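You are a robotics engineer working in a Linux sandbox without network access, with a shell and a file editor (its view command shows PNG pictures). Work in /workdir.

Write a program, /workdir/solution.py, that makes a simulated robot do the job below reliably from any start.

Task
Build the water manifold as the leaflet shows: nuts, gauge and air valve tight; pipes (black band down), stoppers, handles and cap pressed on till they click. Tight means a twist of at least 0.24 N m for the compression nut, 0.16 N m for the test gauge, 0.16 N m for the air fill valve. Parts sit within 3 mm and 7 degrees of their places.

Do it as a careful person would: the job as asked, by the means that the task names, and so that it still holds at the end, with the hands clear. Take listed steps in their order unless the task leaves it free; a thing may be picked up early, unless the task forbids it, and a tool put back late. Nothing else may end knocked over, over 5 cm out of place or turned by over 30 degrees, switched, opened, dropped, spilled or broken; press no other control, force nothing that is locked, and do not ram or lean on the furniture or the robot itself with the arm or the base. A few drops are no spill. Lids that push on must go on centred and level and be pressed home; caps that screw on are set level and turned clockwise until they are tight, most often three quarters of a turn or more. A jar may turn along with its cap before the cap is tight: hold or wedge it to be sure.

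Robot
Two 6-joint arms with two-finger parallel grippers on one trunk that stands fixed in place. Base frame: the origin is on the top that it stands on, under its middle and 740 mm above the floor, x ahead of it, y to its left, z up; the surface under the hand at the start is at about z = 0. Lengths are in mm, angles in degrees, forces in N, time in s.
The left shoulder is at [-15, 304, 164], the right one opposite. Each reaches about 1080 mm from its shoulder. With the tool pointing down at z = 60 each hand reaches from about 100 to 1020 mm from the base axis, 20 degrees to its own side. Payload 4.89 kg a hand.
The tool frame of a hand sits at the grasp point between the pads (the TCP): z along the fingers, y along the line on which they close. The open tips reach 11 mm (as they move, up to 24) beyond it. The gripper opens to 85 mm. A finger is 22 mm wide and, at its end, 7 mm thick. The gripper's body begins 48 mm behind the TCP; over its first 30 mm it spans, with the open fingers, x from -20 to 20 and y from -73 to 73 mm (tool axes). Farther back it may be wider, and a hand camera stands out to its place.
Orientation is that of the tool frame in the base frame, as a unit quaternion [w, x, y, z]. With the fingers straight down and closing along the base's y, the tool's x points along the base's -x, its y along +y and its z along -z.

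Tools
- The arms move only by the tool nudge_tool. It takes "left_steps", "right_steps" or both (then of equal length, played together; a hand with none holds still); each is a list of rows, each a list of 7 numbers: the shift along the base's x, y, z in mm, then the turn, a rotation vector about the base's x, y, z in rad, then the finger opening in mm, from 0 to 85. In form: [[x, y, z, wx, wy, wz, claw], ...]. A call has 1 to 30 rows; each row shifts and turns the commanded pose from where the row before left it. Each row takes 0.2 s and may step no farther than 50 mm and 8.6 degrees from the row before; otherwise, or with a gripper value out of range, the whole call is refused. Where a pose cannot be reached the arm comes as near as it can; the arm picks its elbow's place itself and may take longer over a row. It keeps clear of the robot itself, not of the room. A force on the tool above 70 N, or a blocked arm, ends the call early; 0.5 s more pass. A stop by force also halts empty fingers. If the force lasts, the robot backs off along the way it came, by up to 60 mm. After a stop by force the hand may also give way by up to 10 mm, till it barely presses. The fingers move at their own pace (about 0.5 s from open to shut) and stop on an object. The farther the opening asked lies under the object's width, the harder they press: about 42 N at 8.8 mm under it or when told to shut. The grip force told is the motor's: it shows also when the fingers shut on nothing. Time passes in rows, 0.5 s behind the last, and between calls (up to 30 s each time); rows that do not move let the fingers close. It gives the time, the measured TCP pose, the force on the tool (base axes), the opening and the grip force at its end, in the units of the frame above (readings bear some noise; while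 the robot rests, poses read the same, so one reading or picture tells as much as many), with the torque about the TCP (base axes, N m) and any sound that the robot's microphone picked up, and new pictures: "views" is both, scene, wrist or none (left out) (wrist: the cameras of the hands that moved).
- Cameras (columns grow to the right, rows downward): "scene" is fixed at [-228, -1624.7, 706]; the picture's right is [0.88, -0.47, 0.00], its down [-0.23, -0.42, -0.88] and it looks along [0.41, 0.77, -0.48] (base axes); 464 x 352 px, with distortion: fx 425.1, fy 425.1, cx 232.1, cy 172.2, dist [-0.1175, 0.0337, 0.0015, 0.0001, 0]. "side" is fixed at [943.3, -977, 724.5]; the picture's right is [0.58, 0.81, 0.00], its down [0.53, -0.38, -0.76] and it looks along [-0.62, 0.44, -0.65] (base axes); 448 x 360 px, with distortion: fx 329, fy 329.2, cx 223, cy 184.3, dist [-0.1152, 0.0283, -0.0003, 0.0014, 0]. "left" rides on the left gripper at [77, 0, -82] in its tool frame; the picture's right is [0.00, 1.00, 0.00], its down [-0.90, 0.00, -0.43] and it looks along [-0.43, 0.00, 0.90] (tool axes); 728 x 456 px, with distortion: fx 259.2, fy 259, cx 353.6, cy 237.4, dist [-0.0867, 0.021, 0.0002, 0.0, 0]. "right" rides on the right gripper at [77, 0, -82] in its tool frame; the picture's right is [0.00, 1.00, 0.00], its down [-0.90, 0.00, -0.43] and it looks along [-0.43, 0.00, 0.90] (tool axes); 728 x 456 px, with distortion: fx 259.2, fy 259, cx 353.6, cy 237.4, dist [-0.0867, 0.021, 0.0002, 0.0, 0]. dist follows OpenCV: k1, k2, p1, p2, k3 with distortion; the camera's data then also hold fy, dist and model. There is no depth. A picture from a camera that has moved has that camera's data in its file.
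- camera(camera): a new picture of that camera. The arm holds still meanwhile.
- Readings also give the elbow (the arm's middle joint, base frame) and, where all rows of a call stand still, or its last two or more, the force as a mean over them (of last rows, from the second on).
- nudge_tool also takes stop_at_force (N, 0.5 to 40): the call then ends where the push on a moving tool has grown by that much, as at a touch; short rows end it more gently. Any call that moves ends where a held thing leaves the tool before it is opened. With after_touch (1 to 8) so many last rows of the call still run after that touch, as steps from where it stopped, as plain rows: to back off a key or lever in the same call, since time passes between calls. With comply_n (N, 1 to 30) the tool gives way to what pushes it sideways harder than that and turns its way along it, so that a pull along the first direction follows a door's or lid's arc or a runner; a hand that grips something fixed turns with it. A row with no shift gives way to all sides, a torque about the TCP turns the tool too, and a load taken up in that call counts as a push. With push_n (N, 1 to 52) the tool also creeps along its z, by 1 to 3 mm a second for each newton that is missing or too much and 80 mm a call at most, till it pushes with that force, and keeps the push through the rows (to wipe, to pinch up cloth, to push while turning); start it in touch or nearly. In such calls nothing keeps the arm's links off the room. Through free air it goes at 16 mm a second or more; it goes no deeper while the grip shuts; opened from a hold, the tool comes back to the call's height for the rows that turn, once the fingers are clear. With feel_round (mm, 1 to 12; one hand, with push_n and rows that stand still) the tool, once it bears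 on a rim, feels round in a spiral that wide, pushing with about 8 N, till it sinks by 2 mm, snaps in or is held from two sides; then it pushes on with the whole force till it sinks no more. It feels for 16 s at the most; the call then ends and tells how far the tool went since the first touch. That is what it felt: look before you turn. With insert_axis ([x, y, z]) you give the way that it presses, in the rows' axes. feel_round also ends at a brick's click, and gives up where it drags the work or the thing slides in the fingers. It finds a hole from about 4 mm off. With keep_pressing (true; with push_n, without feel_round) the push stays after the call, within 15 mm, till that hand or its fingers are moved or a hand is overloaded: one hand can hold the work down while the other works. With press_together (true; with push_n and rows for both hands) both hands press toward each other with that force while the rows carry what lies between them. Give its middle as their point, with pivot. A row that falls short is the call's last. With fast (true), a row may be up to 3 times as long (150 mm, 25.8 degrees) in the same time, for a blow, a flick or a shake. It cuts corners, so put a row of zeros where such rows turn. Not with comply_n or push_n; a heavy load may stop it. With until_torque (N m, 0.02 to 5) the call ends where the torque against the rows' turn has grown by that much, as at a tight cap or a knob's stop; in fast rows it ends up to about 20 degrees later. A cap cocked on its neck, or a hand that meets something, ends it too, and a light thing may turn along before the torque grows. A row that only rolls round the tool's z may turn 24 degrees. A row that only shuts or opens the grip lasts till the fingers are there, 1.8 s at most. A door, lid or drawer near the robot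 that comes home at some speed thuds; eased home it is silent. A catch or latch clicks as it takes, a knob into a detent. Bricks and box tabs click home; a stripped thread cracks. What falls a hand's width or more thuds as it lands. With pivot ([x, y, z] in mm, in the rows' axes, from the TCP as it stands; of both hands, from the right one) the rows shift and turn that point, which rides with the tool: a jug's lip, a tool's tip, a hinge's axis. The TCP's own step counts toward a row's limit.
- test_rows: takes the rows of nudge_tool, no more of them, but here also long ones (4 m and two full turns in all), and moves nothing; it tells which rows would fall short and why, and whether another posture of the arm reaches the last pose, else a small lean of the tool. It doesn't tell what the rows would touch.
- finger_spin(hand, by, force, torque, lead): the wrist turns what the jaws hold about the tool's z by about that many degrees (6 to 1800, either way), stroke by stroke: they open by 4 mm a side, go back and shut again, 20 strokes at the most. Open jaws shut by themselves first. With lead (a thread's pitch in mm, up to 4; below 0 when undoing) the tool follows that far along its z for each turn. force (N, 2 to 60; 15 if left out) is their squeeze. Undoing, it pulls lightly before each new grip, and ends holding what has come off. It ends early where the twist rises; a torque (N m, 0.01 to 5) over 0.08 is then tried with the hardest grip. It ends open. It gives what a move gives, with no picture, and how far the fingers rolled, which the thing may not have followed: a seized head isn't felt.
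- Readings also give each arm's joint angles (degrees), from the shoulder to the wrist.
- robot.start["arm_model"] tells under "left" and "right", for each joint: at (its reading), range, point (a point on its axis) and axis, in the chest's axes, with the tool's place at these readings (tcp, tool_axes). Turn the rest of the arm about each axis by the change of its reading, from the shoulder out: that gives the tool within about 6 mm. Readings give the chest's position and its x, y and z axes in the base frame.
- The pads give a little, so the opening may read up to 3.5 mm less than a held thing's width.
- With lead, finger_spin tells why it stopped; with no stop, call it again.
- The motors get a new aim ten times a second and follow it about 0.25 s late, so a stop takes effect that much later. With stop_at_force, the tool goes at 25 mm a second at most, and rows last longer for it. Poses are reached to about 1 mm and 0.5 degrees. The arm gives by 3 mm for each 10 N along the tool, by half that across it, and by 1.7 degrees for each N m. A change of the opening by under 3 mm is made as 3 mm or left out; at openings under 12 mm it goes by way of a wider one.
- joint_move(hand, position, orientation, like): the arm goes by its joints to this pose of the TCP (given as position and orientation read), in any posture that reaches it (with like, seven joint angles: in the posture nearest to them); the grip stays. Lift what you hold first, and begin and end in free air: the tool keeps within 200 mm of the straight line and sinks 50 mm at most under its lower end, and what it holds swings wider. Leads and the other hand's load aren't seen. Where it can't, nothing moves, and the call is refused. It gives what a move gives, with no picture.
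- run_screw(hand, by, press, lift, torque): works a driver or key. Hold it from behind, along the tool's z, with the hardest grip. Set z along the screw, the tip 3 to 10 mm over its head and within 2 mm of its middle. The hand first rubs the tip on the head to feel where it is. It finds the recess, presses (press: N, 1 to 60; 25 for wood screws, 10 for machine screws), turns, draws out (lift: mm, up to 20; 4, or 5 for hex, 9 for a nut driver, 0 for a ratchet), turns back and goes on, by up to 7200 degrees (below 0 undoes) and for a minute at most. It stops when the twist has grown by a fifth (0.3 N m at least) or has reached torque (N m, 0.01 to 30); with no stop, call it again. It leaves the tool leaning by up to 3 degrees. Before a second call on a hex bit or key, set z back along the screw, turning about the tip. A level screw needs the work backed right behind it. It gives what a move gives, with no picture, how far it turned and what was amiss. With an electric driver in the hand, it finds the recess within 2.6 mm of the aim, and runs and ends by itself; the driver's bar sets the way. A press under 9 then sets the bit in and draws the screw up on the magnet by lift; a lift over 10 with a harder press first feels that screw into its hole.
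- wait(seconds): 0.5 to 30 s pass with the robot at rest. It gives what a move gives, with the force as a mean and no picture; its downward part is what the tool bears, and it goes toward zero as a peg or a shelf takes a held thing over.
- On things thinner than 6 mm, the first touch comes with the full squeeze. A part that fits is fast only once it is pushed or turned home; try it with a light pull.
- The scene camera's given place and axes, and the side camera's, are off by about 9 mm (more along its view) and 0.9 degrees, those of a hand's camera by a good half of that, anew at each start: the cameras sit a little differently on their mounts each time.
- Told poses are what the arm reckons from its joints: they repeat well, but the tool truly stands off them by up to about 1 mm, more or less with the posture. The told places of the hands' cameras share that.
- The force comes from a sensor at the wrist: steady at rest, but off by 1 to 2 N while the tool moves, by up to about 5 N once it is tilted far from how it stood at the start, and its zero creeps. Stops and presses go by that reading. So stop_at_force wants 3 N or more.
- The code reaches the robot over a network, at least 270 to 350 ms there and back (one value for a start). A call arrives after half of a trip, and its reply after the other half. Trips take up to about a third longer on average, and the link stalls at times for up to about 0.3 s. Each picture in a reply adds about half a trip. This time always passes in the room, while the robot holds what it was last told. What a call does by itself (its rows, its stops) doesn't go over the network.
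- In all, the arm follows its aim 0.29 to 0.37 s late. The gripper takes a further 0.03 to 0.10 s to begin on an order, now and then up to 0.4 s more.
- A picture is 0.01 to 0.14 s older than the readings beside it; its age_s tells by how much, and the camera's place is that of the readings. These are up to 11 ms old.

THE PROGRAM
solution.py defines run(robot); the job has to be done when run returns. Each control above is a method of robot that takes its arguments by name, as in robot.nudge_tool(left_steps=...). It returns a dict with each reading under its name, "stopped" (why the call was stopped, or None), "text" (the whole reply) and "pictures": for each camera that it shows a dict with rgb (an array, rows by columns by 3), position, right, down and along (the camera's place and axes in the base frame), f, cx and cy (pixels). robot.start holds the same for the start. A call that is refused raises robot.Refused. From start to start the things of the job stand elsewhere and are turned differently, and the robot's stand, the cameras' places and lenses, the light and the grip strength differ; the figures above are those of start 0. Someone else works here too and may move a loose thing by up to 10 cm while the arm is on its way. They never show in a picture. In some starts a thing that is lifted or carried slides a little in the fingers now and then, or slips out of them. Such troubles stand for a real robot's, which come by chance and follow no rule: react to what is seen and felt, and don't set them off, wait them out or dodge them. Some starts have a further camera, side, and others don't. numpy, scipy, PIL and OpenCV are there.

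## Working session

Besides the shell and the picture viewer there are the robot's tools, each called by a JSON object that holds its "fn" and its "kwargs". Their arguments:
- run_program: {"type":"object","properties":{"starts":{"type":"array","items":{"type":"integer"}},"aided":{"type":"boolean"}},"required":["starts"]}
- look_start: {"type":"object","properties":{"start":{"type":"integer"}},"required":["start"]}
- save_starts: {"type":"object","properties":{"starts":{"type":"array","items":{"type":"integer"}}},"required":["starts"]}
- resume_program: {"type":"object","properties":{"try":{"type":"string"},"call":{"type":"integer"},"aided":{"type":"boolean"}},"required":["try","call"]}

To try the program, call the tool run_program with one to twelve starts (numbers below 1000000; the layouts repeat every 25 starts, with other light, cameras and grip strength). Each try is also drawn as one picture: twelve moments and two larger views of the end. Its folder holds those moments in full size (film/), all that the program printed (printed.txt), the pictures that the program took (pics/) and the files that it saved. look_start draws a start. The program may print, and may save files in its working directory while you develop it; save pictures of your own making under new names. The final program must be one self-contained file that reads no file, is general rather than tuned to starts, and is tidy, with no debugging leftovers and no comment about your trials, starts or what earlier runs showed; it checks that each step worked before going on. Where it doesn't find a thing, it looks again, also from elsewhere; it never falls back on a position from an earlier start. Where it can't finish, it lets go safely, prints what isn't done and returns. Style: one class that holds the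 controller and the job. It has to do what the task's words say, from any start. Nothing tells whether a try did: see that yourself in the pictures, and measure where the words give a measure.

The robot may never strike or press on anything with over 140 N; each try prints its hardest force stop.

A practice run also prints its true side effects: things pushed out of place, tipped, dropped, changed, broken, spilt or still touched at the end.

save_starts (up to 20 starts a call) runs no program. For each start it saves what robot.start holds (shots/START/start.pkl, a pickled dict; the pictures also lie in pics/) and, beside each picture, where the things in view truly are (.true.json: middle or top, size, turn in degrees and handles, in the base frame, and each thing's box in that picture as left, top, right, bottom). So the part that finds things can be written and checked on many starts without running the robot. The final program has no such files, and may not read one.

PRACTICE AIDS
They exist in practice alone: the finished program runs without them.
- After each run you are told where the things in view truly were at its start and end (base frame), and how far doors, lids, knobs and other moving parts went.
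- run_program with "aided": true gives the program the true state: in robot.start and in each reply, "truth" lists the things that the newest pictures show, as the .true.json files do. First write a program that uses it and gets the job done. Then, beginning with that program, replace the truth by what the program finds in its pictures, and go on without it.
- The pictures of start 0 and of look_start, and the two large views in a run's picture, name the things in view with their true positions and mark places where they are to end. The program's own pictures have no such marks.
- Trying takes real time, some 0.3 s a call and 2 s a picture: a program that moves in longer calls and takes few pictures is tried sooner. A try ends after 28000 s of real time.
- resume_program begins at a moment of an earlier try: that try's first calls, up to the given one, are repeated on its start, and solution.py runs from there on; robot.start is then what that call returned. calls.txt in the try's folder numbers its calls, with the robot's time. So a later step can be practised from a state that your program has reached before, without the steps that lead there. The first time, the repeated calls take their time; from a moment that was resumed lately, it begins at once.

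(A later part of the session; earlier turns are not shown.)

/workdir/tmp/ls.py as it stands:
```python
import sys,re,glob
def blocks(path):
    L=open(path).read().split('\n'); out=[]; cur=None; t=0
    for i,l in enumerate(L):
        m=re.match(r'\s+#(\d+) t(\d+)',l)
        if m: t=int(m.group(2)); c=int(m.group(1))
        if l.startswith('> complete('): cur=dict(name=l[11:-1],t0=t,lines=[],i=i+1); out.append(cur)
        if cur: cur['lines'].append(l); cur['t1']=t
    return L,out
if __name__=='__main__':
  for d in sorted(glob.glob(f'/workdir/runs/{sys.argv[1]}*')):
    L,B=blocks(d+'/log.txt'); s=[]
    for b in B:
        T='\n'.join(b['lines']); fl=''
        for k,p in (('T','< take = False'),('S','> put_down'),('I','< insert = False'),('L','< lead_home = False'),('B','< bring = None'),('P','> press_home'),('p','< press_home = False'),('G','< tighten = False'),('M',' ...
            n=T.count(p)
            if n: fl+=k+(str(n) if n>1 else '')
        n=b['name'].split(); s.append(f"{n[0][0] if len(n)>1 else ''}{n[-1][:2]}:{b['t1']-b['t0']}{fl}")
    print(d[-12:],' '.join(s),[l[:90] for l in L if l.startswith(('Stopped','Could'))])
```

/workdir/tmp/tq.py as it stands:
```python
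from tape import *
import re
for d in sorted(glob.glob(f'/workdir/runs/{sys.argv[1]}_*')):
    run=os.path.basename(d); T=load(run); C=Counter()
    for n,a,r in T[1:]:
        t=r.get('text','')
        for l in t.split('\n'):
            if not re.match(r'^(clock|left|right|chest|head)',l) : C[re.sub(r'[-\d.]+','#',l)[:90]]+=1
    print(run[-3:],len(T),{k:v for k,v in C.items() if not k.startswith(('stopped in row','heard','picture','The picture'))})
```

{"fn": "run_program", "kwargs": {"starts": [355,357,358,380,382,343,344,347,353,350,352,365]}}

```text
start 355: the program ran to its end; ended at 1539 s after 574 calls; force stops 0; side effects: none; picture: runs/019_start355/film.png
truly, at the start (base frame, mm): water manifold middle [181.0, -186.0, 42.0], turned -171.0 degrees; compression ring middle [375.0, -666.0, 5.0], turned -130.0 degrees; compression ring middle [425.0, -547.0, 5.0], turned 95.0 degrees; compression ring middle [261.0, -456.0, 5.0], turned 35.0 degrees; red pex pipe middle [355.0, 8.0, 53.0], turned -80.0 degrees; compression nut middle [436.0, -310.0, 11.0], turned -40.0 degrees; pipe stopper middle [185.0, -11.0, 11.0], turned 38.0 degrees; red valve handle middle [235.0, -522.0, 7.0], turned -118.0 degrees; white pex pipe middle [364.0, -41.0, 53.0], turned -80.0 degrees; compression nut middle [178.0, -536.0, 11.0], turned 125.0 degrees; pipe stopper middle [452.0, -234.0, 11.0], turned 84.0 degrees; white valve handle middle [134.0, -331.0, 7.0], turned 14.0 degrees; blue pex pipe middle [347.0, 57.0, 53.0], turned -80.0 degrees; compression nut middle [332.0, -419.0, 11.0], turned 59.0 degrees; pipe stopper middle [414.0, 87.0, 11.0], turned 134.0 degrees; blue valve handle middle [372.0, -551.0, 7.0], turned -100.0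 degrees
truly, at the end (base frame, mm): water manifold middle [192.0, -168.0, 42.0], turned -169.0 degrees; compression ring middle [194.0, -180.0, 72.0], turned 101.0 degrees; red pex pipe middle [259.0, -167.0, 113.0], turned -68.0 degrees; compression nut middle [259.0, -167.0, 70.0], turned 161.0 degrees; pipe stopper middle [131.0, -193.0, 158.0], turned 128.0 degrees; red valve handle middle [250.0, -123.0, 60.0], turned 12.0 degrees; white pex pipe middle [195.0, -180.0, 113.0], turned -83.0 degrees; compression nut middle [131.0, -193.0, 70.0], turned -80.0 degrees; pipe stopper middle [195.0, -180.0, 158.0], turned 100.0 degrees; white valve handle middle [186.0, -136.0, 60.0], turned 11.0 degrees; blue pex pipe middle [131.0, -193.0, 113.0], turned -134.0 degrees; compression nut middle [195.0, -180.0, 70.0], turned -162.0 degrees; pipe stopper middle [259.0, -167.0, 158.0], turned 101.0 degrees; blue valve handle middle [122.0, -149.0, 60.0], turned 12.0 degrees; test gauge middle [62.0, -206.0, 77.0], turned -3.0 degrees; air fill valve middle [322.0, -155.0, 76.0], turned 101.0 degrees
calls 574 clock 1539.0 mounted 18 loose 0

start 357: the program ran to its end; ended at 1486 s after 578 calls; force stops 0; side effects: none; picture: runs/019_start357/film.png
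truly, at the start (base frame, mm): water manifold middle [192.0, -198.0, 42.0], turned -177.0 degrees; compression ring middle [267.0, -481.0, 5.0], turned 88.0 degrees; compression ring middle [184.0, -372.0, 5.0], turned 106.0 degrees; compression ring middle [218.0, -543.0, 5.0], turned -173.0 degrees; red pex pipe middle [399.0, 119.0, 53.0], turned -74.0 degrees; compression nut middle [241.0, -600.0, 11.0], turned -164.0 degrees; pipe stopper middle [208.0, 40.0, 11.0], turned -162.0 degrees; red valve handle middle [387.0, -477.0, 7.0], turned -150.0 degrees; white pex pipe middle [413.0, 71.0, 53.0], turned -74.0 degrees; compression nut middle [337.0, -396.0, 11.0], turned -47.0 degrees; pipe stopper middle [273.0, 54.0, 11.0], turned -155.0 degrees; white valve handle middle [246.0, -432.0, 7.0], turned -172.0 degrees; blue pex pipe middle [385.0, 167.0, 53.0], turned -74.0 degrees; compression nut middle [443.0, -303.0, 11.0], turned -46.0 degrees; pipe stopper middle [156.0, 146.0, 11.0], turned -11.0 degrees; blue valve handle middle [454.0, -166.0, 7.0], turned 34.0 degrees
truly, at the end (base frame, mm): water manifold middle [200.0, -176.0, 42.0], turned -177.0 degrees; compression ring middle [135.0, -192.0, 72.0], turned 172.0 degrees; red pex pipe middle [265.0, -185.0, 113.0], turned -89.0 degrees; compression nut middle [265.0, -185.0, 70.0], turned 30.0 degrees; pipe stopper middle [200.0, -189.0, 158.0], turned 169.0 degrees; red valve handle middle [263.0, -140.0, 60.0], turned 3.0 degrees; white pex pipe middle [200.0, -189.0, 113.0], turned -82.0 degrees; compression nut middle [135.0, -193.0, 70.0], turned 95.0 degrees; pipe stopper middle [265.0, -185.0, 158.0], turned 109.0 degrees; white valve handle middle [198.0, -144.0, 60.0], turned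 3.0 degrees; blue pex pipe middle [135.0, -193.0, 113.0], turned -144.0 degrees; compression nut middle [200.0, -189.0, 70.0], turned 149.0 degrees; pipe stopper middle [135.0, -193.0, 158.0], turned 97.0 degrees; blue valve handle middle [133.0, -148.0, 60.0], turned 3.0 degrees; test gauge middle [66.0, -197.0, 77.0], turned -98.0 degrees; air fill valve middle [330.0, -181.0, 76.0], turned 78.0 degrees
calls 578 clock 1485.8 mounted 18 loose 0

start 358: the program ran to its end; ended at 1748 s after 655 calls; force stops 0; side effects: none; picture: runs/019_start358/film.png
truly, at the start (base frame, mm): water manifold middle [198.0, -184.0, 42.0], turned -176.0 degrees; compression ring middle [248.0, -511.0, 5.0], turned 111.0 degrees; compression ring middle [403.0, -390.0, 5.0], turned 34.0 degrees; compression ring middle [273.0, -586.0, 5.0], turned -11.0 degrees; red pex pipe middle [358.0, 40.0, 53.0], turned -76.0 degrees; compression nut middle [386.0, -311.0, 11.0], turned 70.0 degrees; pipe stopper middle [469.0, -114.0, 11.0], turned 26.0 degrees; red valve handle middle [169.0, -290.0, 7.0], turned -160.0 degrees; white pex pipe middle [370.0, -9.0, 53.0], turned -76.0 degrees; compression nut middle [424.0, -560.0, 11.0], turned -99.0 degrees; pipe stopper middle [272.0, 169.0, 11.0], turned -151.0 degrees; white valve handle middle [194.0, -377.0, 7.0], turned 176.0 degrees; blue pex pipe middle [346.0, 88.0, 53.0], turned -76.0 degrees; compression nut middle [161.0, -502.0, 11.0], turned 5.0 degrees; pipe stopper middle [450.0, 125.0, 11.0], turned 63.0 degrees; blue valve handle middle [313.0, -566.0, 7.0], turned 87.0 degrees
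truly, at the end (base frame, mm): water manifold middle [193.0, -176.0, 42.0], turned -174.0 degrees; compression ring middle [130.0, -196.0, 72.0], turned 125.0 degrees; compression ring middle [195.0, -189.0, 72.0], turned 109.0 degrees; compression ring middle [259.0, -181.0, 72.0], turned -11.0 degrees; red pex pipe middle [259.0, -181.0, 113.0], turned -128.0 degrees; compression nut middle [195.0, -188.0, 70.0], turned -108.0 degrees; pipe stopper middle [130.0, -196.0, 158.0], turned 167.0 degrees; red valve handle middle [254.0, -136.0, 60.0], turned 8.0 degrees; white pex pipe middle [195.0, -188.0, 113.0], turned -84.0 degrees; compression nut middle [259.0, -181.0, 70.0], turned 46.0 degrees; pipe stopper middle [195.0, -188.0, 158.0], turned 171.0 degrees; white valve handle middle [189.0, -144.0, 60.0], turned 7.0 degrees; blue pex pipe middle [130.0, -196.0, 113.0], turned -86.0 degrees; compression nut middle [130.0, -196.0, 70.0], turned -115.0 degrees; pipe stopper middle [259.0, -181.0, 158.0], turned 102.0 degrees; blue valve handle middle [125.0, -151.0, 60.0], turned 9.0 degrees
calls 655 clock 1747.4 mounted 18 loose 0

start 380: the program ran to its end; ended at 1469 s after 585 calls; force stops 0; side effects: none; picture: runs/019_start380/film.png
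truly, at the start (base frame, mm): water manifold middle [181.0, -186.0, 42.0], turned -171.0 degrees; compression ring middle [375.0, -666.0, 5.0], turned -130.0 degrees; compression ring middle [425.0, -547.0, 5.0], turned 95.0 degrees; compression ring middle [261.0, -456.0, 5.0], turned 35.0 degrees; red pex pipe middle [355.0, 8.0, 53.0], turned -80.0 degrees; compression nut middle [436.0, -310.0, 11.0], turned -40.0 degrees; pipe stopper middle [185.0, -11.0, 11.0], turned 38.0 degrees; red valve handle middle [235.0, -522.0, 7.0], turned -118.0 degrees; white pex pipe middle [364.0, -41.0, 53.0], turned -80.0 degrees; compression nut middle [178.0, -536.0, 11.0], turned 125.0 degrees; pipe stopper middle [452.0, -234.0, 11.0], turned 84.0 degrees; white valve handle middle [134.0, -331.0, 7.0], turned 14.0 degrees; blue pex pipe middle [347.0, 57.0, 53.0], turned -80.0 degrees; compression nut middle [332.0, -419.0, 11.0], turned 59.0 degrees; pipe stopper middle [414.0, 87.0, 11.0], turned 134.0 degrees; blue valve handle middle [372.0, -551.0, 7.0], turned -100.0 degrees
truly, at the end (base frame, mm): water manifold middle [190.0, -170.0, 42.0], turned -170.0 degrees; compression ring middle [192.0, -182.0, 72.0], turned 100.0 degrees; red pex pipe middle [257.0, -172.0, 113.0], turned -70.0 degrees; compression nut middle [257.0, -172.0, 70.0], turned 161.0 degrees; pipe stopper middle [128.0, -193.0, 158.0], turned 176.0 degrees; red valve handle middle [249.0, -127.0, 60.0], turned 9.0 degrees; white pex pipe middle [192.0, -183.0, 113.0], turned -85.0 degrees; compression nut middle [128.0, -193.0, 70.0], turned -80.0 degrees; pipe stopper middle [257.0, -172.0, 158.0], turned 100.0 degrees; white valve handle middle [185.0, -138.0, 60.0], turned 10.0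 degrees; blue pex pipe middle [128.0, -193.0, 113.0], turned -137.0 degrees; compression nut middle [192.0, -183.0, 70.0], turned -157.0 degrees; pipe stopper middle [192.0, -183.0, 158.0], turned 114.0 degrees; blue valve handle middle [121.0, -149.0, 60.0], turned 9.0 degrees; test gauge middle [59.0, -205.0, 77.0], turned -20.0 degrees; air fill valve middle [321.0, -161.0, 76.0], turned 160.0 degrees
calls 585 clock 1468.7 mounted 18 loose 0

start 382: the program ran to its end; ended at 1578 s after 583 calls; force stops 0; side effects: none; picture: runs/019_start382/film.png
truly, at the start (base frame, mm): water manifold middle [192.0, -198.0, 42.0], turned -177.0 degrees; compression ring middle [267.0, -481.0, 5.0], turned 88.0 degrees; compression ring middle [184.0, -372.0, 5.0], turned 106.0 degrees; compression ring middle [218.0, -543.0, 5.0], turned -173.0 degrees; red pex pipe middle [399.0, 119.0, 53.0], turned -74.0 degrees; compression nut middle [241.0, -600.0, 11.0], turned -164.0 degrees; pipe stopper middle [208.0, 40.0, 11.0], turned -162.0 degrees; red valve handle middle [387.0, -477.0, 7.0], turned -150.0 degrees; white pex pipe middle [413.0, 71.0, 53.0], turned -74.0 degrees; compression nut middle [337.0, -396.0, 11.0], turned -47.0 degrees; pipe stopper middle [273.0, 54.0, 11.0], turned -155.0 degrees; white valve handle middle [246.0, -432.0, 7.0], turned -172.0 degrees; blue pex pipe middle [385.0, 167.0, 53.0], turned -74.0 degrees; compression nut middle [443.0, -303.0, 11.0], turned -46.0 degrees; pipe stopper middle [156.0, 146.0, 11.0], turned -11.0 degrees; blue valve handle middle [454.0, -166.0, 7.0], turned 34.0 degrees
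truly, at the end (base frame, mm): water manifold middle [195.0, -175.0, 42.0], turned -176.0 degrees; red pex pipe middle [261.0, -183.0, 113.0], turned -85.0 degrees; compression nut middle [131.0, -193.0, 70.0], turned -33.0 degrees; pipe stopper middle [196.0, -188.0, 158.0], turned 169.0 degrees; red valve handle middle [257.0, -138.0, 60.0], turned 4.0 degrees; white pex pipe middle [196.0, -188.0, 113.0], turned -77.0 degrees; compression nut middle [261.0, -183.0, 70.0], turned 152.0 degrees; pipe stopper middle [261.0, -183.0, 158.0], turned 109.0 degrees; white valve handle middle [193.0, -143.0, 60.0], turned 5.0 degrees; blue pex pipe middle [131.0, -193.0, 113.0], turned -145.0 degrees; compression nut middle [196.0, -188.0, 70.0], turned 147.0 degrees; pipe stopper middle [131.0, -193.0, 158.0], turned 166.0 degrees; blue valve handle middle [128.0, -148.0, 60.0], turned 4.0 degrees; test gauge middle [61.0, -198.0, 77.0], turned -97.0 degrees; air fill valve middle [326.0, -178.0, 76.0], turned 79.0 degrees
calls 583 clock 1578.3 mounted 18 loose 0

start 343: the program ran to its end; ended at 1603 s after 603 calls; force stops 0; side effects: none; picture: runs/019_start343/film.png
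truly, at the start (base frame, mm): water manifold middle [162.0, -125.0, 42.0], turned -178.0 degrees; compression ring middle [363.0, -509.0, 5.0], turned 108.0 degrees; compression ring middle [372.0, -110.0, 5.0], turned -26.0 degrees; compression ring middle [216.0, -231.0, 5.0], turned -105.0 degrees; red pex pipe middle [392.0, 87.0, 53.0], turned -87.0 degrees; compression nut middle [106.0, -288.0, 11.0], turned -27.0 degrees; pipe stopper middle [466.0, 139.0, 11.0], turned 104.0 degrees; red valve handle middle [367.0, -566.0, 7.0], turned 8.0 degrees; white pex pipe middle [395.0, 37.0, 53.0], turned -87.0 degrees; compression nut middle [343.0, -288.0, 11.0], turned 106.0 degrees; pipe stopper middle [437.0, -98.0, 11.0], turned 133.0 degrees; white valve handle middle [476.0, -252.0, 7.0], turned 157.0 degrees; blue pex pipe middle [389.0, 136.0, 53.0], turned -87.0 degrees; compression nut middle [174.0, -514.0, 11.0], turned 10.0 degrees; pipe stopper middle [282.0, -211.0, 11.0], turned 90.0 degrees; blue valve handle middle [510.0, -485.0, 7.0], turned -139.0 degrees
truly, at the end (base frame, mm): water manifold middle [158.0, -125.0, 42.0], turned -178.0 degrees; compression ring middle [223.0, -137.0, 72.0], turned 96.0 degrees; compression ring middle [158.0, -138.0, 72.0], turned -46.0 degrees; compression ring middle [94.0, -140.0, 72.0], turned -108.0 degrees; red pex pipe middle [224.0, -136.0, 113.0], turned -85.0 degrees; compression nut middle [94.0, -140.0, 70.0], turned 178.0 degrees; pipe stopper middle [159.0, -138.0, 158.0], turned 123.0 degrees; red valve handle middle [222.0, -91.0, 60.0], turned 1.0 degrees; white pex pipe middle [159.0, -138.0, 113.0], turned -69.0 degrees; compression nut middle [159.0, -138.0, 70.0], turned -99.0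 degrees; pipe stopper middle [224.0, -136.0, 158.0], turned 107.0 degrees; white valve handle middle [157.0, -93.0, 60.0], turned 2.0 degrees; blue pex pipe middle [94.0, -140.0, 113.0], turned -133.0 degrees; compression nut middle [224.0, -136.0, 70.0], turned 142.0 degrees; pipe stopper middle [94.0, -140.0, 158.0], turned -174.0 degrees; blue valve handle middle [92.0, -95.0, 60.0], turned 2.0 degrees
calls 603 clock 1602.5 mounted 18 loose 0

start 344: the program ran to its end; ended at 1511 s after 568 calls; force stops 0; side effects: none; picture: runs/019_start344/film.png
truly, at the start (base frame, mm): water manifold middle [274.0, -39.0, 42.0], turned -90.0 degrees; compression ring middle [393.0, -233.0, 5.0], turned 86.0 degrees; compression ring middle [430.0, -186.0, 5.0], turned -1.0 degrees; compression ring middle [376.0, -83.0, 5.0], turned 8.0 degrees; red pex pipe middle [321.0, 254.0, 53.0], turned -118.0 degrees; compression nut middle [429.0, -85.0, 11.0], turned -106.0 degrees; pipe stopper middle [306.0, 423.0, 11.0], turned -85.0 degrees; red valve handle middle [204.0, -251.0, 7.0], turned 146.0 degrees; white pex pipe middle [297.0, 210.0, 53.0], turned -118.0 degrees; compression nut middle [109.0, -267.0, 11.0], turned -132.0 degrees; pipe stopper middle [134.0, 178.0, 11.0], turned -129.0 degrees; white valve handle middle [345.0, -340.0, 7.0], turned -126.0 degrees; blue pex pipe middle [344.0, 298.0, 53.0], turned -118.0 degrees; compression nut middle [115.0, -194.0, 11.0], turned -59.0 degrees; pipe stopper middle [474.0, 309.0, 11.0], turned -62.0 degrees; blue valve handle middle [112.0, 19.0, 7.0], turned -118.0 degrees
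truly, at the end (base frame, mm): water manifold middle [274.0, -39.0, 42.0], turned -90.0 degrees; compression ring middle [286.0, -104.0, 72.0], turned 120.0 degrees; compression ring middle [286.0, 26.0, 72.0], turned 33.0 degrees; compression ring middle [286.0, -39.0, 72.0], turned 31.0 degrees; red pex pipe middle [286.0, 26.0, 113.0], turned -100.0 degrees; compression nut middle [286.0, -39.0, 70.0], turned 60.0 degrees; pipe stopper middle [286.0, -104.0, 158.0], turned -154.0 degrees; red valve handle middle [241.0, 26.0, 60.0], turned 90.0 degrees; white pex pipe middle [286.0, -39.0, 113.0], turned -101.0 degrees; compression nut middle [286.0, -104.0, 70.0], turned 14.0 degrees; pipe stopper middle [286.0, -39.0, 158.0], turned 168.0 degrees; white valve handle middle [241.0, -39.0, 60.0], turned 90.0 degrees; blue pex pipe middle [286.0, -104.0, 113.0], turned -89.0 degrees; compression nut middle [286.0, 26.0, 70.0], turned 118.0 degrees; pipe stopper middle [286.0, 26.0, 158.0], turned 146.0 degrees; blue valve handle middle [241.0, -104.0, 60.0], turned 90.0 degrees
calls 568 clock 1510.9 mounted 18 loose 0

start 347: the program ran to its end; ended at 1476 s after 550 calls; force stops 0; side effects: none; picture: runs/019_start347/film.png
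truly, at the start (base frame, mm): water manifold middle [278.0, 22.0, 42.0], turned 1.0 degrees; compression ring middle [391.0, -385.0, 5.0], turned -114.0 degrees; compression ring middle [367.0, -211.0, 5.0], turned -90.0 degrees; compression ring middle [346.0, -254.0, 5.0], turned 180.0 degrees; red pex pipe middle [408.0, 187.0, 53.0], turned -105.0 degrees; compression nut middle [86.0, -177.0, 11.0], turned -69.0 degrees; pipe stopper middle [365.0, 331.0, 11.0], turned -42.0 degrees; red valve handle middle [296.0, -426.0, 7.0], turned -33.0 degrees; white pex pipe middle [395.0, 138.0, 53.0], turned -105.0 degrees; compression nut middle [424.0, -290.0, 11.0], turned -100.0 degrees; pipe stopper middle [220.0, 300.0, 11.0], turned -91.0 degrees; white valve handle middle [183.0, -109.0, 7.0], turned 25.0 degrees; blue pex pipe middle [421.0, 235.0, 53.0], turned -105.0 degrees; compression nut middle [451.0, -168.0, 11.0], turned -30.0 degrees; pipe stopper middle [267.0, -141.0, 11.0], turned 161.0 degrees; blue valve handle middle [254.0, -205.0, 7.0], turned -94.0 degrees
truly, at the end (base frame, mm): water manifold middle [275.0, 24.0, 42.0], turned 2.0 degrees; compression ring middle [340.0, 39.0, 72.0], turned -106.0 degrees; compression ring middle [276.0, 36.0, 72.0], turned -92.0 degrees; compression ring middle [211.0, 33.0, 72.0], turned 178.0 degrees; red pex pipe middle [210.0, 34.0, 113.0], turned -130.0 degrees; compression nut middle [340.0, 39.0, 70.0], turned 1.0 degrees; pipe stopper middle [340.0, 39.0, 158.0], turned -61.0 degrees; red valve handle middle [212.0, -11.0, 60.0], turned -177.0 degrees; white pex pipe middle [275.0, 36.0, 113.0], turned -88.0 degrees; compression nut middle [210.0, 34.0, 70.0], turned 40.0 degrees; pipe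 stopper middle [210.0, 34.0, 158.0], turned -98.0 degrees; white valve handle middle [277.0, -9.0, 60.0], turned -177.0 degrees; blue pex pipe middle [340.0, 39.0, 113.0], turned -73.0 degrees; compression nut middle [275.0, 36.0, 70.0], turned 104.0 degrees; pipe stopper middle [275.0, 36.0, 158.0], turned -178.0 degrees; blue valve handle middle [342.0, -6.0, 60.0], turned -178.0 degrees
calls 550 clock 1476.0 mounted 18 loose 0

start 353: the program ran to its end; ended at 1463 s after 544 calls; force stops 0; side effects: none; picture: runs/019_start353/film.png
truly, at the start (base frame, mm): water manifold middle [220.0, -154.0, 42.0], turned -92.0 degrees; compression ring middle [173.0, -565.0, 5.0], turned -137.0 degrees; compression ring middle [262.0, -372.0, 5.0], turned -78.0 degrees; compression ring middle [409.0, -427.0, 5.0], turned 1.0 degrees; red pex pipe middle [323.0, 112.0, 53.0], turned -110.0 degrees; compression nut middle [37.0, -108.0, 11.0], turned -34.0 degrees; pipe stopper middle [168.0, 261.0, 11.0], turned 73.0 degrees; red valve handle middle [231.0, -523.0, 7.0], turned -168.0 degrees; white pex pipe middle [306.0, 65.0, 53.0], turned -110.0 degrees; compression nut middle [399.0, -184.0, 11.0], turned -97.0 degrees; pipe stopper middle [408.0, 50.0, 11.0], turned -65.0 degrees; white valve handle middle [335.0, -269.0, 7.0], turned 32.0 degrees; blue pex pipe middle [340.0, 159.0, 53.0], turned -110.0 degrees; compression nut middle [402.0, -316.0, 11.0], turned -88.0 degrees; pipe stopper middle [94.0, -170.0, 11.0], turned -7.0 degrees; blue valve handle middle [258.0, -426.0, 7.0], turned -80.0 degrees
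truly, at the end (base frame, mm): water manifold middle [216.0, -157.0, 42.0], turned -93.0 degrees; compression ring middle [226.0, -222.0, 72.0], turned -142.0 degrees; compression ring middle [232.0, -93.0, 72.0], turned -33.0 degrees; compression ring middle [229.0, -158.0, 72.0], turned 78.0 degrees; red pex pipe middle [232.0, -93.0, 113.0], turned -98.0 degrees; compression nut middle [225.0, -223.0, 70.0], turned 98.0 degrees; pipe stopper middle [225.0, -223.0, 158.0], turned 162.0 degrees; red valve handle middle [187.0, -90.0, 60.0], turned 87.0 degrees; white pex pipe middle [228.0, -158.0, 113.0], turned -97.0 degrees; compression nut middle [228.0, -158.0, 70.0], turned 79.0 degrees; pipe stopper middle [232.0, -93.0, 158.0], turned -168.0 degrees; white valve handle middle [184.0, -155.0, 60.0], turned 87.0 degrees; blue pex pipe middle [225.0, -223.0, 113.0], turned -96.0 degrees; compression nut middle [232.0, -93.0, 70.0], turned 85.0 degrees; pipe stopper middle [228.0, -158.0, 158.0], turned -18.0 degrees; blue valve handle middle [180.0, -220.0, 60.0], turned -93.0 degrees
calls 544 clock 1463.2 mounted 18 loose 0

start 350: the program ran to its end; ended at 1511 s after 587 calls; force stops 0; side effects: none; picture: runs/019_start350/film.png
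truly, at the start (base frame, mm): water manifold middle [277.0, -590.0, 42.0], turned -90.0 degrees; compression ring middle [403.0, -824.0, 5.0], turned 83.0 degrees; compression ring middle [106.0, -966.0, 5.0], turned -158.0 degrees; compression ring middle [424.0, -692.0, 5.0], turned 156.0 degrees; red pex pipe middle [417.0, -286.0, 53.0], turned -96.0 degrees; compression nut middle [135.0, -851.0, 11.0], turned 139.0 degrees; pipe stopper middle [360.0, -560.0, 11.0], turned 96.0 degrees; red valve handle middle [416.0, -922.0, 7.0], turned -43.0 degrees; white pex pipe middle [412.0, -336.0, 53.0], turned -96.0 degrees; compression nut middle [423.0, -766.0, 11.0], turned 120.0 degrees; pipe stopper middle [187.0, -303.0, 11.0], turned -66.0 degrees; white valve handle middle [338.0, -987.0, 7.0], turned -15.0 degrees; blue pex pipe middle [422.0, -236.0, 53.0], turned -96.0 degrees; compression nut middle [117.0, -614.0, 11.0], turned 14.0 degrees; pipe stopper middle [460.0, -587.0, 11.0], turned -143.0 degrees; blue valve handle middle [159.0, -675.0, 7.0], turned 124.0 degrees
truly, at the end (base frame, mm): water manifold middle [278.0, -586.0, 42.0], turned -90.0 degrees; compression ring middle [290.0, -521.0, 72.0], turned 47.0 degrees; compression ring middle [291.0, -586.0, 72.0], turned 179.0 degrees; red pex pipe middle [290.0, -521.0, 113.0], turned -125.0 degrees; compression nut middle [291.0, -586.0, 70.0], turned -48.0 degrees; pipe stopper middle [291.0, -651.0, 158.0], turned 170.0 degrees; red valve handle middle [245.0, -522.0, 60.0], turned -89.0 degrees; white pex pipe middle [291.0, -586.0, 113.0], turned -126.0 degrees; compression nut middle [290.0, -521.0, 70.0], turned -91.0 degrees; pipe stopper middle [291.0, -586.0, 158.0],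 turned -75.0 degrees; white valve handle middle [246.0, -587.0, 60.0], turned 90.0 degrees; blue pex pipe middle [291.0, -651.0, 113.0], turned -98.0 degrees; compression nut middle [291.0, -651.0, 70.0], turned 149.0 degrees; pipe stopper middle [290.0, -521.0, 158.0], turned 101.0 degrees; blue valve handle middle [246.0, -652.0, 60.0], turned 90.0 degrees; test gauge middle [292.0, -721.0, 77.0], turned -69.0 degrees
calls 587 clock 1511.2 mounted 18 loose 0

start 352: the program ran to its end; ended at 1471 s after 574 calls; force stops 0; side effects: none; picture: runs/019_start352/film.png
truly, at the start (base frame, mm): water manifold middle [260.0, -127.0, 42.0], turned -103.0 degrees; compression ring middle [398.0, -364.0, 5.0], turned 93.0 degrees; compression ring middle [224.0, -346.0, 5.0], turned -9.0 degrees; compression ring middle [391.0, -409.0, 5.0], turned 72.0 degrees; red pex pipe middle [332.0, 193.0, 53.0], turned -92.0 degrees; compression nut middle [54.0, -271.0, 11.0], turned 54.0 degrees; pipe stopper middle [313.0, 334.0, 11.0], turned 30.0 degrees; red valve handle middle [227.0, -481.0, 7.0], turned -84.0 degrees; white pex pipe middle [330.0, 143.0, 53.0], turned -92.0 degrees; compression nut middle [452.0, -140.0, 11.0], turned 122.0 degrees; pipe stopper middle [421.0, 262.0, 11.0], turned 10.0 degrees; white valve handle middle [460.0, 60.0, 7.0], turned -99.0 degrees; blue pex pipe middle [334.0, 243.0, 53.0], turned -92.0 degrees; compression nut middle [420.0, -500.0, 11.0], turned -122.0 degrees; pipe stopper middle [177.0, 259.0, 11.0], turned -167.0 degrees; blue valve handle middle [319.0, -491.0, 7.0], turned 10.0 degrees
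truly, at the end (base frame, mm): water manifold middle [260.0, -127.0, 42.0], turned -103.0 degrees; compression ring middle [287.0, -67.0, 72.0], turned -151.0 degrees; compression ring middle [258.0, -194.0, 72.0], turned 12.0 degrees; compression ring middle [272.0, -130.0, 72.0], turned 74.0 degrees; red pex pipe middle [287.0, -67.0, 113.0], turned -147.0 degrees; compression nut middle [258.0, -194.0, 70.0], turned 60.0 degrees; pipe stopper middle [258.0, -194.0, 158.0], turned 93.0 degrees; red valve handle middle [243.0, -57.0, 60.0], turned 77.0 degrees; white pex pipe middle [272.0, -130.0, 113.0], turned -102.0 degrees; compression nut middle [272.0, -130.0, 70.0], turned -84.0 degrees; pipe stopper middle [272.0, -130.0, 158.0], turned -73.0 degrees; white valve handle middle [228.0, -120.0, 60.0], turned 77.0 degrees; blue pex pipe middle [258.0, -194.0, 113.0], turned -179.0 degrees; compression nut middle [287.0, -67.0, 70.0], turned 82.0 degrees; pipe stopper middle [287.0, -67.0, 158.0], turned 166.0 degrees; blue valve handle middle [214.0, -184.0, 60.0], turned 77.0 degrees
calls 574 clock 1470.5 mounted 18 loose 0

start 365: the program ran to its end; ended at 1787 s after 644 calls; force stops 0; side effects: none; picture: runs/019_start365/film.png
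truly, at the start (base frame, mm): water manifold middle [181.0, -208.0, 42.0], turned -8.0 degrees; compression ring middle [442.0, -365.0, 5.0], turned 59.0 degrees; compression ring middle [331.0, -465.0, 5.0], turned 120.0 degrees; compression ring middle [429.0, -633.0, 5.0], turned 90.0 degrees; red pex pipe middle [349.0, 108.0, 53.0], turned -120.0 degrees; compression nut middle [220.0, -440.0, 11.0], turned -112.0 degrees; pipe stopper middle [203.0, 159.0, 11.0], turned -27.0 degrees; red valve handle middle [223.0, -538.0, 7.0], turned -80.0 degrees; white pex pipe middle [324.0, 64.0, 53.0], turned -120.0 degrees; compression nut middle [386.0, -411.0, 11.0], turned 41.0 degrees; pipe stopper middle [136.0, -68.0, 11.0], turned 130.0 degrees; white valve handle middle [154.0, -545.0, 7.0], turned 131.0 degrees; blue pex pipe middle [374.0, 151.0, 53.0], turned -120.0 degrees; compression nut middle [281.0, -406.0, 11.0], turned -58.0 degrees; pipe stopper middle [471.0, 119.0, 11.0], turned 131.0 degrees; blue valve handle middle [296.0, -519.0, 7.0], turned -124.0 degrees
truly, at the end (base frame, mm): water manifold middle [178.0, -206.0, 42.0], turned -8.0 degrees; compression ring middle [180.0, -194.0, 72.0], turned 70.0 degrees; compression ring middle [116.0, -184.0, 72.0], turned 127.0 degrees; compression ring middle [245.0, -203.0, 72.0], turned 146.0 degrees; red pex pipe middle [115.0, -185.0, 113.0], turned -95.0 degrees; compression nut middle [244.0, -203.0, 70.0], turned 27.0 degrees; pipe stopper middle [180.0, -194.0, 158.0], turned -25.0 degrees; red valve handle middle [109.0, -229.0, 60.0], turned 172.0 degrees; white pex pipe middle [180.0, -194.0, 113.0], turned -97.0 degrees; compression nut middle [180.0, -194.0, 70.0], turned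 -163.0 degrees; pipe stopper middle [115.0, -185.0, 158.0], turned 177.0 degrees; white valve handle middle [173.0, -238.0, 60.0], turned -8.0 degrees; blue pex pipe middle [244.0, -203.0, 113.0], turned -98.0 degrees; compression nut middle [115.0, -185.0, 70.0], turned 64.0 degrees; pipe stopper middle [244.0, -203.0, 158.0], turned 142.0 degrees; blue valve handle middle [238.0, -247.0, 60.0], turned -8.0 degrees
calls 644 clock 1786.5 mounted 18 loose 0
```

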